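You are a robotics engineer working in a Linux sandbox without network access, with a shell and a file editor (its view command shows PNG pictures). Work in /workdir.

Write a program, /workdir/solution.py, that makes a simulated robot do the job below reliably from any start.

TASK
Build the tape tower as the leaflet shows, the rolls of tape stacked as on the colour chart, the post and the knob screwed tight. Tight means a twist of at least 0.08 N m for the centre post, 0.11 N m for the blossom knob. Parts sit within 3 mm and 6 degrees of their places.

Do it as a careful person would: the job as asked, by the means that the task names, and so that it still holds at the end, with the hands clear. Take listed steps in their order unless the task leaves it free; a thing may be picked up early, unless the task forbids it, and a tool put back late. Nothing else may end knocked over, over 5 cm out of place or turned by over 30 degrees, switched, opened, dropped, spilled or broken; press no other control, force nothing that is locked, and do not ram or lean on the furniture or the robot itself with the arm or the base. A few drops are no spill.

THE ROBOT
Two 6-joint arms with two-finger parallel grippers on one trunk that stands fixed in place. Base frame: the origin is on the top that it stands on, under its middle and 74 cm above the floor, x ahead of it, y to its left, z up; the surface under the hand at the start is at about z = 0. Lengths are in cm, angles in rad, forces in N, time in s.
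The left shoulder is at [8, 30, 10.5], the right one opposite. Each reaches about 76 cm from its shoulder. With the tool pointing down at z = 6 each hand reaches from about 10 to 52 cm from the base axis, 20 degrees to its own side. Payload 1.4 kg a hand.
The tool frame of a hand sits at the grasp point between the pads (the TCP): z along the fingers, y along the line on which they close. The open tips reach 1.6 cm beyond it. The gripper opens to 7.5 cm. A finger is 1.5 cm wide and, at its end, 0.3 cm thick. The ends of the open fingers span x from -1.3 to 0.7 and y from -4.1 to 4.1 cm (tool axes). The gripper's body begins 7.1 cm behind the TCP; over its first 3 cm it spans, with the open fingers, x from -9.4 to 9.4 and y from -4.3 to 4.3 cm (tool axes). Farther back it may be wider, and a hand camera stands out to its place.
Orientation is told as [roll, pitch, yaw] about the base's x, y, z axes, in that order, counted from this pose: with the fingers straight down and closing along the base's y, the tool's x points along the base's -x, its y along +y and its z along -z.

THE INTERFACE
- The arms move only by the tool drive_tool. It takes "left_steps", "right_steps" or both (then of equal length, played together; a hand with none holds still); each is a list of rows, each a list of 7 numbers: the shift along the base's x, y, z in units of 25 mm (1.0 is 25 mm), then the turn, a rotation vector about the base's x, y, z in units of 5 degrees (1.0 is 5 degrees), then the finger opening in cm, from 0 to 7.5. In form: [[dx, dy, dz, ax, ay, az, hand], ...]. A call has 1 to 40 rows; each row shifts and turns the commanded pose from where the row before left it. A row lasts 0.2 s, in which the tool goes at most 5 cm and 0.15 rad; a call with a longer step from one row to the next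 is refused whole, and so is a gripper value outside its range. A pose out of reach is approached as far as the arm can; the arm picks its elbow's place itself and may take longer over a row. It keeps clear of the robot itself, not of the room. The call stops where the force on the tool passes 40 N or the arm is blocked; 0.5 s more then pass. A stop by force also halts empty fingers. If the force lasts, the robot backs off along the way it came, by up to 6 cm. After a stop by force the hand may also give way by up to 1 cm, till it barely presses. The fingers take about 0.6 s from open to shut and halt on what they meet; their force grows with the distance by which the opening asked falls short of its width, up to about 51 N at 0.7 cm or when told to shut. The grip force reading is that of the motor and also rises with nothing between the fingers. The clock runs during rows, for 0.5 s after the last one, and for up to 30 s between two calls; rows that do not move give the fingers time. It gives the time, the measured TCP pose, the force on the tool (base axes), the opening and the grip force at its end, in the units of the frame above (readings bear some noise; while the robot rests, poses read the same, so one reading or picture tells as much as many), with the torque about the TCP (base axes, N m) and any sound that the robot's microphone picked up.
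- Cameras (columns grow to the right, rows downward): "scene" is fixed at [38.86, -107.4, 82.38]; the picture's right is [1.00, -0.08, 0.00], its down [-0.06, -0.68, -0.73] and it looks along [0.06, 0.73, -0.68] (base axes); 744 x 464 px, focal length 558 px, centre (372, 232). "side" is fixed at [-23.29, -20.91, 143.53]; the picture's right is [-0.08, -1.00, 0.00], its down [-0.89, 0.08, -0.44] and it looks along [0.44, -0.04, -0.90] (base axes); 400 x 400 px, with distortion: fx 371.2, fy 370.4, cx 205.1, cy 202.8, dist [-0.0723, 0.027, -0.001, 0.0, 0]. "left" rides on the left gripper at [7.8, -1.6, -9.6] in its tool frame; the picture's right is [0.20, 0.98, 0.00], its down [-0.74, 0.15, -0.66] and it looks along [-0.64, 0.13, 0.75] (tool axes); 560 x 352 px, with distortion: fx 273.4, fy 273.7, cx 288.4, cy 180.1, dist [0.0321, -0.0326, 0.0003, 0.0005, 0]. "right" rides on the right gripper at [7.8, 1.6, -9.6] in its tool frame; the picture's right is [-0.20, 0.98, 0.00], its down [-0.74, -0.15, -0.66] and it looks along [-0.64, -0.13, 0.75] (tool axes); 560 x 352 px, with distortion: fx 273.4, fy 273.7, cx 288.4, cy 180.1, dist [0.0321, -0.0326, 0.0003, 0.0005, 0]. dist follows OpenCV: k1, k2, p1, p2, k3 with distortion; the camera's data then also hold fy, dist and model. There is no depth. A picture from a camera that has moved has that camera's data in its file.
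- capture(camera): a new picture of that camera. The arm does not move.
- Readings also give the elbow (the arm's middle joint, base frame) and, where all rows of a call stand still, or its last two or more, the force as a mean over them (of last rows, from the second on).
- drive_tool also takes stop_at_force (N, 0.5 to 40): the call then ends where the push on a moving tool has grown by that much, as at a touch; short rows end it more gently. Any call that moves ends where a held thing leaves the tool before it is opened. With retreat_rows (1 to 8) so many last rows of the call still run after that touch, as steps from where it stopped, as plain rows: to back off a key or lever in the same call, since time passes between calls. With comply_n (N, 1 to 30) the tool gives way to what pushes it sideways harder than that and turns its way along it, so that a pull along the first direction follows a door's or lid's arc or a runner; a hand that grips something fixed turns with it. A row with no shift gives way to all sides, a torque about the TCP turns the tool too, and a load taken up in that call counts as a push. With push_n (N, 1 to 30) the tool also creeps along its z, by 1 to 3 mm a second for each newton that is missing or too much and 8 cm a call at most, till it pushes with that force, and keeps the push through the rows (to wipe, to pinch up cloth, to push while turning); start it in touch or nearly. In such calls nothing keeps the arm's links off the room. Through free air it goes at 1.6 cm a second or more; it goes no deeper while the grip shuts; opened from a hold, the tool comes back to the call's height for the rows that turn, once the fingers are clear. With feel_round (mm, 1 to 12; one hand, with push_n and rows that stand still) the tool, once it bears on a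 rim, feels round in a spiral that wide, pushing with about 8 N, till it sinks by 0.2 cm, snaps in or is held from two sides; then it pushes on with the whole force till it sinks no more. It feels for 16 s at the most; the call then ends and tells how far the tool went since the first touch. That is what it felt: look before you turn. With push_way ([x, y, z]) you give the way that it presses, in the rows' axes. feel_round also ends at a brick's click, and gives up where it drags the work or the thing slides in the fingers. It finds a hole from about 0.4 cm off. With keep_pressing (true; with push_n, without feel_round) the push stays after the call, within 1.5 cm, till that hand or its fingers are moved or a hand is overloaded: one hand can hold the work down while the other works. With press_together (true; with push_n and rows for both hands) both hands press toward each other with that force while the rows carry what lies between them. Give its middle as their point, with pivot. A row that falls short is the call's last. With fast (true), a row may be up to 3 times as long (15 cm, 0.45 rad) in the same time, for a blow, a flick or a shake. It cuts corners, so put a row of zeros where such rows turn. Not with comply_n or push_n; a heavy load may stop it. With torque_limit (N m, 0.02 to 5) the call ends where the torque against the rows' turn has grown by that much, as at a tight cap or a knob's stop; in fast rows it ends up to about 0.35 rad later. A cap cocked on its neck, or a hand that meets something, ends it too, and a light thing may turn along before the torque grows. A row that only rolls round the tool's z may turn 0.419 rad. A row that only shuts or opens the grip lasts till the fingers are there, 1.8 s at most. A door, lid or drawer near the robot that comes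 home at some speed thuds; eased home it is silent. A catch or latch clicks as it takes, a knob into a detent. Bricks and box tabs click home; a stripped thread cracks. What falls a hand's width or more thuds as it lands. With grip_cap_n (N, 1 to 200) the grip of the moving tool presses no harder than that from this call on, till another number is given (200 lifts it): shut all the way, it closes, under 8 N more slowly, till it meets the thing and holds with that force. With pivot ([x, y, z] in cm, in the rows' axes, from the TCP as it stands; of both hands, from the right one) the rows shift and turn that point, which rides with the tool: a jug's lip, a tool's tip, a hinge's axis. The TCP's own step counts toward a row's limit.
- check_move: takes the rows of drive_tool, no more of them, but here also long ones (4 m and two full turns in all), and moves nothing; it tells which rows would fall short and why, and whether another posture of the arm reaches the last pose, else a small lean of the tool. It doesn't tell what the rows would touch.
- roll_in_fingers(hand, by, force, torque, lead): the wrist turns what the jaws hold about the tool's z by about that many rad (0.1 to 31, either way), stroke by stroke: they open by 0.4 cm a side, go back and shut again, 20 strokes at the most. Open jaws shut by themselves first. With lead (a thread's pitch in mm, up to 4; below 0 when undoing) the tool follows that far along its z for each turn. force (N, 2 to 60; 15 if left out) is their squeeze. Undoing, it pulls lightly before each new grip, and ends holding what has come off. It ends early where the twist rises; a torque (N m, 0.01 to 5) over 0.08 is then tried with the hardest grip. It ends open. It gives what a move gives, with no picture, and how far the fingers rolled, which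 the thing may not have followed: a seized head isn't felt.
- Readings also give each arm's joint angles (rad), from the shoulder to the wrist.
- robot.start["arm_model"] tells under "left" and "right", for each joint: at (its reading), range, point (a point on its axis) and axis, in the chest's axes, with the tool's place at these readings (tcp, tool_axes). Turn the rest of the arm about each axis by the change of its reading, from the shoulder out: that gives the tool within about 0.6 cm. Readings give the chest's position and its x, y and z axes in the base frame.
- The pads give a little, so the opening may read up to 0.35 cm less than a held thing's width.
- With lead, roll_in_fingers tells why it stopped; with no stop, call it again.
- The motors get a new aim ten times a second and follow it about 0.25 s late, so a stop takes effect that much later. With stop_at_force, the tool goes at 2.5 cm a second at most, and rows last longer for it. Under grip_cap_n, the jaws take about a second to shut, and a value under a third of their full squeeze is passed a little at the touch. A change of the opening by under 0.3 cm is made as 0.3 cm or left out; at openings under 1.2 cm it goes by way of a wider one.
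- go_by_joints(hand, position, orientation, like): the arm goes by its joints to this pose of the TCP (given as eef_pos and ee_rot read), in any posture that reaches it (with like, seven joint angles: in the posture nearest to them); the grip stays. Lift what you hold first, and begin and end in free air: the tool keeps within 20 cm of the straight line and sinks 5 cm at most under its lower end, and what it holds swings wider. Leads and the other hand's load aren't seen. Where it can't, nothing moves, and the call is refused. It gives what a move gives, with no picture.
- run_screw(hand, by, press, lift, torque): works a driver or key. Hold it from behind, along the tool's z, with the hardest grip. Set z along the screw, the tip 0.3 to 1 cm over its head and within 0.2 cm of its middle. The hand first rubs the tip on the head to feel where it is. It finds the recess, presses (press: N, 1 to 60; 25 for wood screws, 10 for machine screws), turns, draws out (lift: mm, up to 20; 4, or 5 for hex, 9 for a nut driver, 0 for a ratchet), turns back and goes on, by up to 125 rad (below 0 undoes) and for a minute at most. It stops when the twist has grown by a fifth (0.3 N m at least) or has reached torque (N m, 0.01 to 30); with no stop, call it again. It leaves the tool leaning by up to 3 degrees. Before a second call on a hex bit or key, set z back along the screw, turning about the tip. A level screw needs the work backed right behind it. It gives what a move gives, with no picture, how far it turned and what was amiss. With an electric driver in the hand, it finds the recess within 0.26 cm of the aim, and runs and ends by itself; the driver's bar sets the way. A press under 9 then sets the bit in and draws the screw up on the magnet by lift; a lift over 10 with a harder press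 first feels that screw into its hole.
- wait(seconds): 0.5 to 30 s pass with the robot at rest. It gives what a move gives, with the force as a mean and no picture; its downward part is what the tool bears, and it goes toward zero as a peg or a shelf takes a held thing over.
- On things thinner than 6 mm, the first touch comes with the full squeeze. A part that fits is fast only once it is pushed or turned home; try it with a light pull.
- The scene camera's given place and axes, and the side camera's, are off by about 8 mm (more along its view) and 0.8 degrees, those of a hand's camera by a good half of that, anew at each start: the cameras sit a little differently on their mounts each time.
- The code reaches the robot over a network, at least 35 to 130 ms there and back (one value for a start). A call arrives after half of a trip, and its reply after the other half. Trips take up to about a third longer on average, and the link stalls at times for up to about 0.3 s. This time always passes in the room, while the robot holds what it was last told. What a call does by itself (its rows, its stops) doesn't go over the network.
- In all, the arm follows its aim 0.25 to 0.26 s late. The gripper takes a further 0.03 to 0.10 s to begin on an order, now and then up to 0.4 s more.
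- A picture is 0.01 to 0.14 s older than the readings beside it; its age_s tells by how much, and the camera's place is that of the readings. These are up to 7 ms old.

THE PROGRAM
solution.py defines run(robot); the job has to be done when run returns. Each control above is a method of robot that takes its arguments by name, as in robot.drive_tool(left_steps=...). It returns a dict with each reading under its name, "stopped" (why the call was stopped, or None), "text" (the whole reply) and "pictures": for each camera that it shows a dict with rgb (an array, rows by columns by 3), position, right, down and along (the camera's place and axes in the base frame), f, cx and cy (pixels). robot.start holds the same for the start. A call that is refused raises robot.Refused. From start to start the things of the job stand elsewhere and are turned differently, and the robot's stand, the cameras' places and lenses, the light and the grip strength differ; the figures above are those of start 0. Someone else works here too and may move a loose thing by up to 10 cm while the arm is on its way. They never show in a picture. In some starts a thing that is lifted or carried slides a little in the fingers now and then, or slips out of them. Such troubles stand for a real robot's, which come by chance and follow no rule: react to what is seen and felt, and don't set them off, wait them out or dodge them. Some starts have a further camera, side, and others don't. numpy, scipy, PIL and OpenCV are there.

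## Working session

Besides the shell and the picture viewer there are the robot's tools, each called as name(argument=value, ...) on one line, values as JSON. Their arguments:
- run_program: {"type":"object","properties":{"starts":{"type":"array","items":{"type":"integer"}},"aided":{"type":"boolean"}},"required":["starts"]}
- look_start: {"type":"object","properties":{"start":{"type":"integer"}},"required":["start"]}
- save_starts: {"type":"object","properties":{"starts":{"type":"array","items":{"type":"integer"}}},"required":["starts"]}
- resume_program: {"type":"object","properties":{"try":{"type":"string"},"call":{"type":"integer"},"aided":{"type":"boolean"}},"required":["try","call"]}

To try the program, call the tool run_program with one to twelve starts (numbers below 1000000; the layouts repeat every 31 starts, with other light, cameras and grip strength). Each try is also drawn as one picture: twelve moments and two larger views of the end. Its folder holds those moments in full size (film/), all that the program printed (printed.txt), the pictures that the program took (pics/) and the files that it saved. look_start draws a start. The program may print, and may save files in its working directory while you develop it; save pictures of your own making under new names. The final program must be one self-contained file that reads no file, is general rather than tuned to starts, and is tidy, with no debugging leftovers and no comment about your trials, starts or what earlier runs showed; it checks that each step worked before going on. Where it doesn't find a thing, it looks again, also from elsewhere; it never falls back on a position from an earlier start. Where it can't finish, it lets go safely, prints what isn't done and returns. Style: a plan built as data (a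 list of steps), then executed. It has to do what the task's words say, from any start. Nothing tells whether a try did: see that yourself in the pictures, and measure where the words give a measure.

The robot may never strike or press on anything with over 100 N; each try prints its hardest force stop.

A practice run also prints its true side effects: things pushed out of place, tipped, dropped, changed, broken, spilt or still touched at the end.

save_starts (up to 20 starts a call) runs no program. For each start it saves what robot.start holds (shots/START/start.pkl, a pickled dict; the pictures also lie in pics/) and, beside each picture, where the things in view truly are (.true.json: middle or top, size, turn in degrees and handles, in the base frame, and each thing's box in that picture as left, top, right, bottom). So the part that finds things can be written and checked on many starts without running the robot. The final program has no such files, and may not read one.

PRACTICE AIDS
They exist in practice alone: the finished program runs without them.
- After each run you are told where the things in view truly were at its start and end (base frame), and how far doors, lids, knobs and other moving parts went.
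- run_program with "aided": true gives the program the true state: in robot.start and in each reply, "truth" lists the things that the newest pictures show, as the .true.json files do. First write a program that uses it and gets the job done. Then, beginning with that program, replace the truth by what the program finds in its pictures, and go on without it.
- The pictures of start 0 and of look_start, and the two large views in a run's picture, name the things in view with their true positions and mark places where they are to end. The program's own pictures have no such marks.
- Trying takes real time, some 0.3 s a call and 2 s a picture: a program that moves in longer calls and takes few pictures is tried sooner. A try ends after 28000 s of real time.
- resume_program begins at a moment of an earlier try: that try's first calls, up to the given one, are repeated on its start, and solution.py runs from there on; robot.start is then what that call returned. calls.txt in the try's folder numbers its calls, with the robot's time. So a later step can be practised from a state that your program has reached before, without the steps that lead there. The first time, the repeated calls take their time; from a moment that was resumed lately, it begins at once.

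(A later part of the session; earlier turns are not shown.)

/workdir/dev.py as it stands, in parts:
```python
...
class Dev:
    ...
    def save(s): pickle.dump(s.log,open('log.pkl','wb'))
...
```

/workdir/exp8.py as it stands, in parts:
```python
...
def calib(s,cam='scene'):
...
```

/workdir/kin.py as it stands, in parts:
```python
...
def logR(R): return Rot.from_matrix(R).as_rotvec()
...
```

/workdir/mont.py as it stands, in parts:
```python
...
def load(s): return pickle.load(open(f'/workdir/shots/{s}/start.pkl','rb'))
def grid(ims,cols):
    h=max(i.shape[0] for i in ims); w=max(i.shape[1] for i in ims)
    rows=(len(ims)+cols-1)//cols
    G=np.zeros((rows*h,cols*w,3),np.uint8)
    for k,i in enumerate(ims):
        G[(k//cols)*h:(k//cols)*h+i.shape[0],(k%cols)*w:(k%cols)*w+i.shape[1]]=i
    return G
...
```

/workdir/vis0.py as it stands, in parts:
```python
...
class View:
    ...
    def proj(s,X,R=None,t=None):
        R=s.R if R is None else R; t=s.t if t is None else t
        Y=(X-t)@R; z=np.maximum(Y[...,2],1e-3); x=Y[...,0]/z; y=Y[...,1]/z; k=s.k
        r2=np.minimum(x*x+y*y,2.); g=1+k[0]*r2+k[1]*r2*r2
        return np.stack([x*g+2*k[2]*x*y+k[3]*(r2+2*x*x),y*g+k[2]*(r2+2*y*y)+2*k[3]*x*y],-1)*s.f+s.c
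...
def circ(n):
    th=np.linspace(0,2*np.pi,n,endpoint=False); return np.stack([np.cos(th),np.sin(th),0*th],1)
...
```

View /workdir/v/a.png

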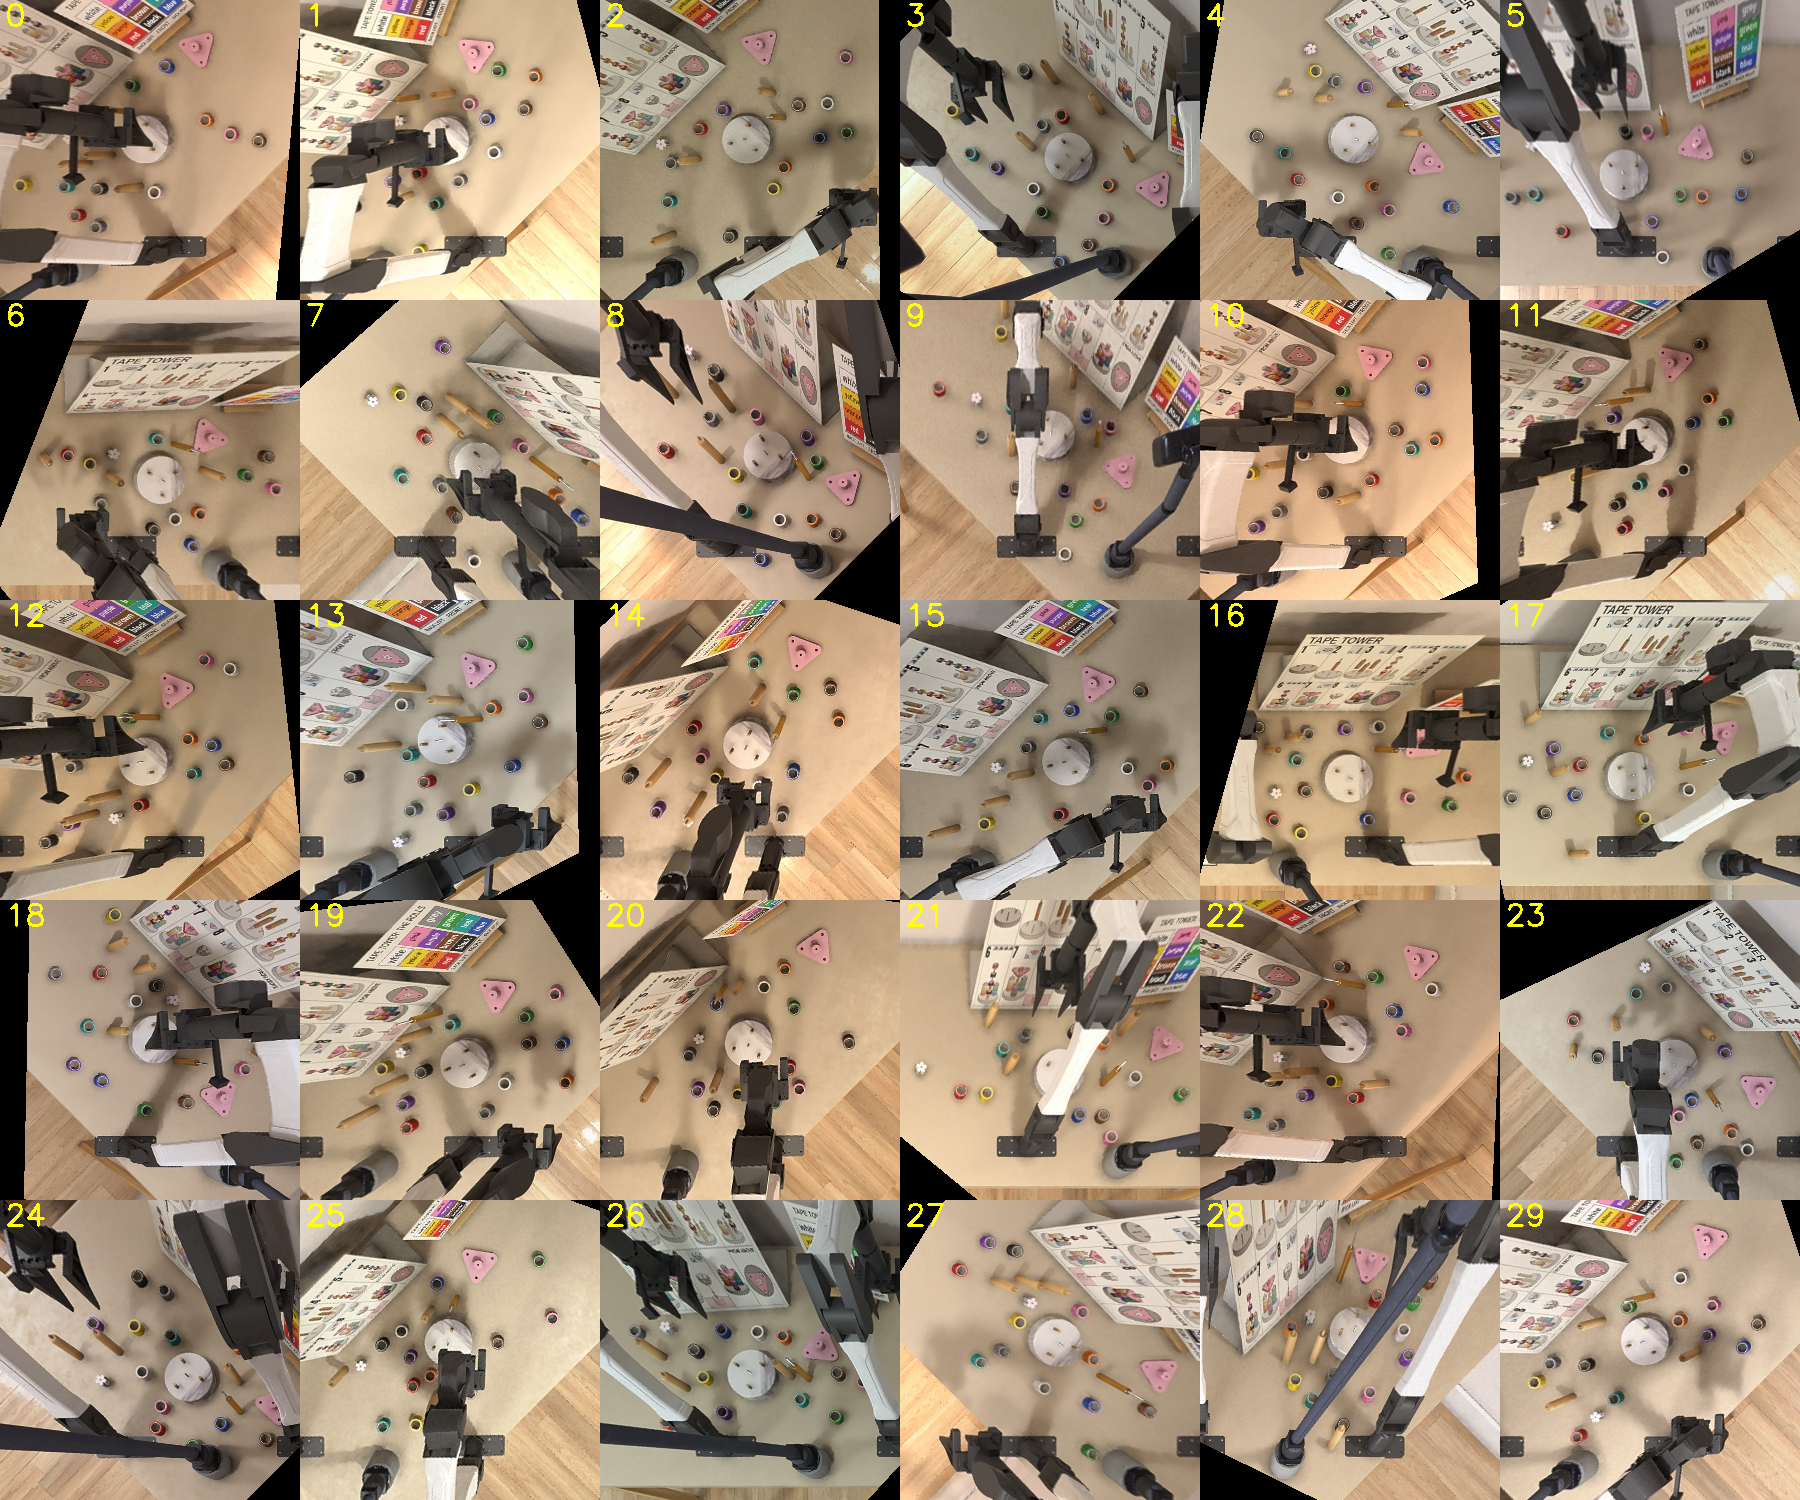

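```bash
cd /workdir
cat > exp9.py <<'E'
from exp8 import *
L=pickle.load(open('runs/005_start13/log.pkl','rb'))[:-1]
K=Kin(load(13)['arm_model']['right'],np.array([0,0,10.5]))
A=[];B=[];C=[]
for c in L:
    V=View(c['pictures']['right']); l=c['last']; tcp=np.array(l['right_eef_pos']); Rt=rpy(l['right_ee_rot']); p,R=K.fk(np.array(l['right_joint angles'])[[0,1,3,4,5,6]])
    A.append(np.r_[(V.t-tcp)@Rt,np.degrees(logR(Rt.T@V.R@(rpy(L[0]['last']['right_ee_rot']).T@View(L[0]['pictures']['right']).R).T))]); B.append(np.r_[p-tcp,np.degrees(logR(R@Rt.T))]); C.append((V.t-p)@R)
np.set_printoptions(precision=3)
print(np.mean(A,0),np.std(A,0)); print(np.mean(B,0),np.std(B,0)); print(np.mean(C,0),np.std(C,0)); print(np.array(A)[10:18])
print([np.median(c['pictures']['right']['rgb'][300:320,120:140].reshape(-1,3),0).tolist() for c in L[:11]])
ims=[]
for s in (21,16,28):
    V,x=calib(s); im=V.p['rgb'].copy()
    for z in (0,4,10): 
        for u in V.proj(circ(24)*5.5+[0,0,z]): cv2.circle(im,tuple(u.round().astype(int).tolist()),1,(255,0,0),-1)
    for z in range(10,50,4): cv2.circle(im,tuple(V.proj(np.array([-0.45*(z-10),0,z])).round().astype(int).tolist()),2,(0,255,0),-1)
    for y in (30,-30):
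        for z in (0,2):
            for a in (-3.6,3.6):
                for b in (-10,10): cv2.circle(im,tuple(V.proj(np.array([6+a,y+b,z])).round().astype(int).tolist()),2,(0,255,255),-1)
    ims.append(im)
save('a.png',grid(ims,2))
E
python3 exp9.py
```

```text
[ 7.845  1.626 -9.713  0.047  0.015 -0.031] [0.027 0.023 0.017 0.042 0.029 0.043]
[-0.001  0.002 -0.002 -0.005 -0.017  0.003] [0.019 0.023 0.02  0.046 0.051 0.048]
[ 7.84   1.623 -9.717] [0.03  0.023 0.02 ]
[[ 7.843  1.63  -9.719  0.016 -0.04  -0.009]
 [ 7.856  1.611 -9.704  0.098 -0.033 -0.023]
 [ 7.883  1.608 -9.687  0.005  0.007 -0.067]
 [ 7.871  1.615 -9.698  0.012  0.025 -0.089]
 [ 7.883  1.608 -9.697  0.012  0.023 -0.096]
 [ 7.883  1.608 -9.687  0.013  0.017 -0.103]
 [ 7.873  1.606 -9.688  0.01   0.016 -0.103]
 [ 7.873  1.606 -9.688  0.012  0.008 -0.112]]
[[78.0, 75.0, 70.0], [65.0, 63.0, 61.0], [67.0, 65.0, 63.0], [57.0, 54.0, 51.0], [60.0, 58.0, 55.0], [53.0, 50.0, 46.0], [54.0, 51.0, 47.0], [54.0, 50.0, 45.0], [60.0, 58.0, 55.0], [56.0, 52.0, 48.0], [61.0, 58.0, 56.0]]
```

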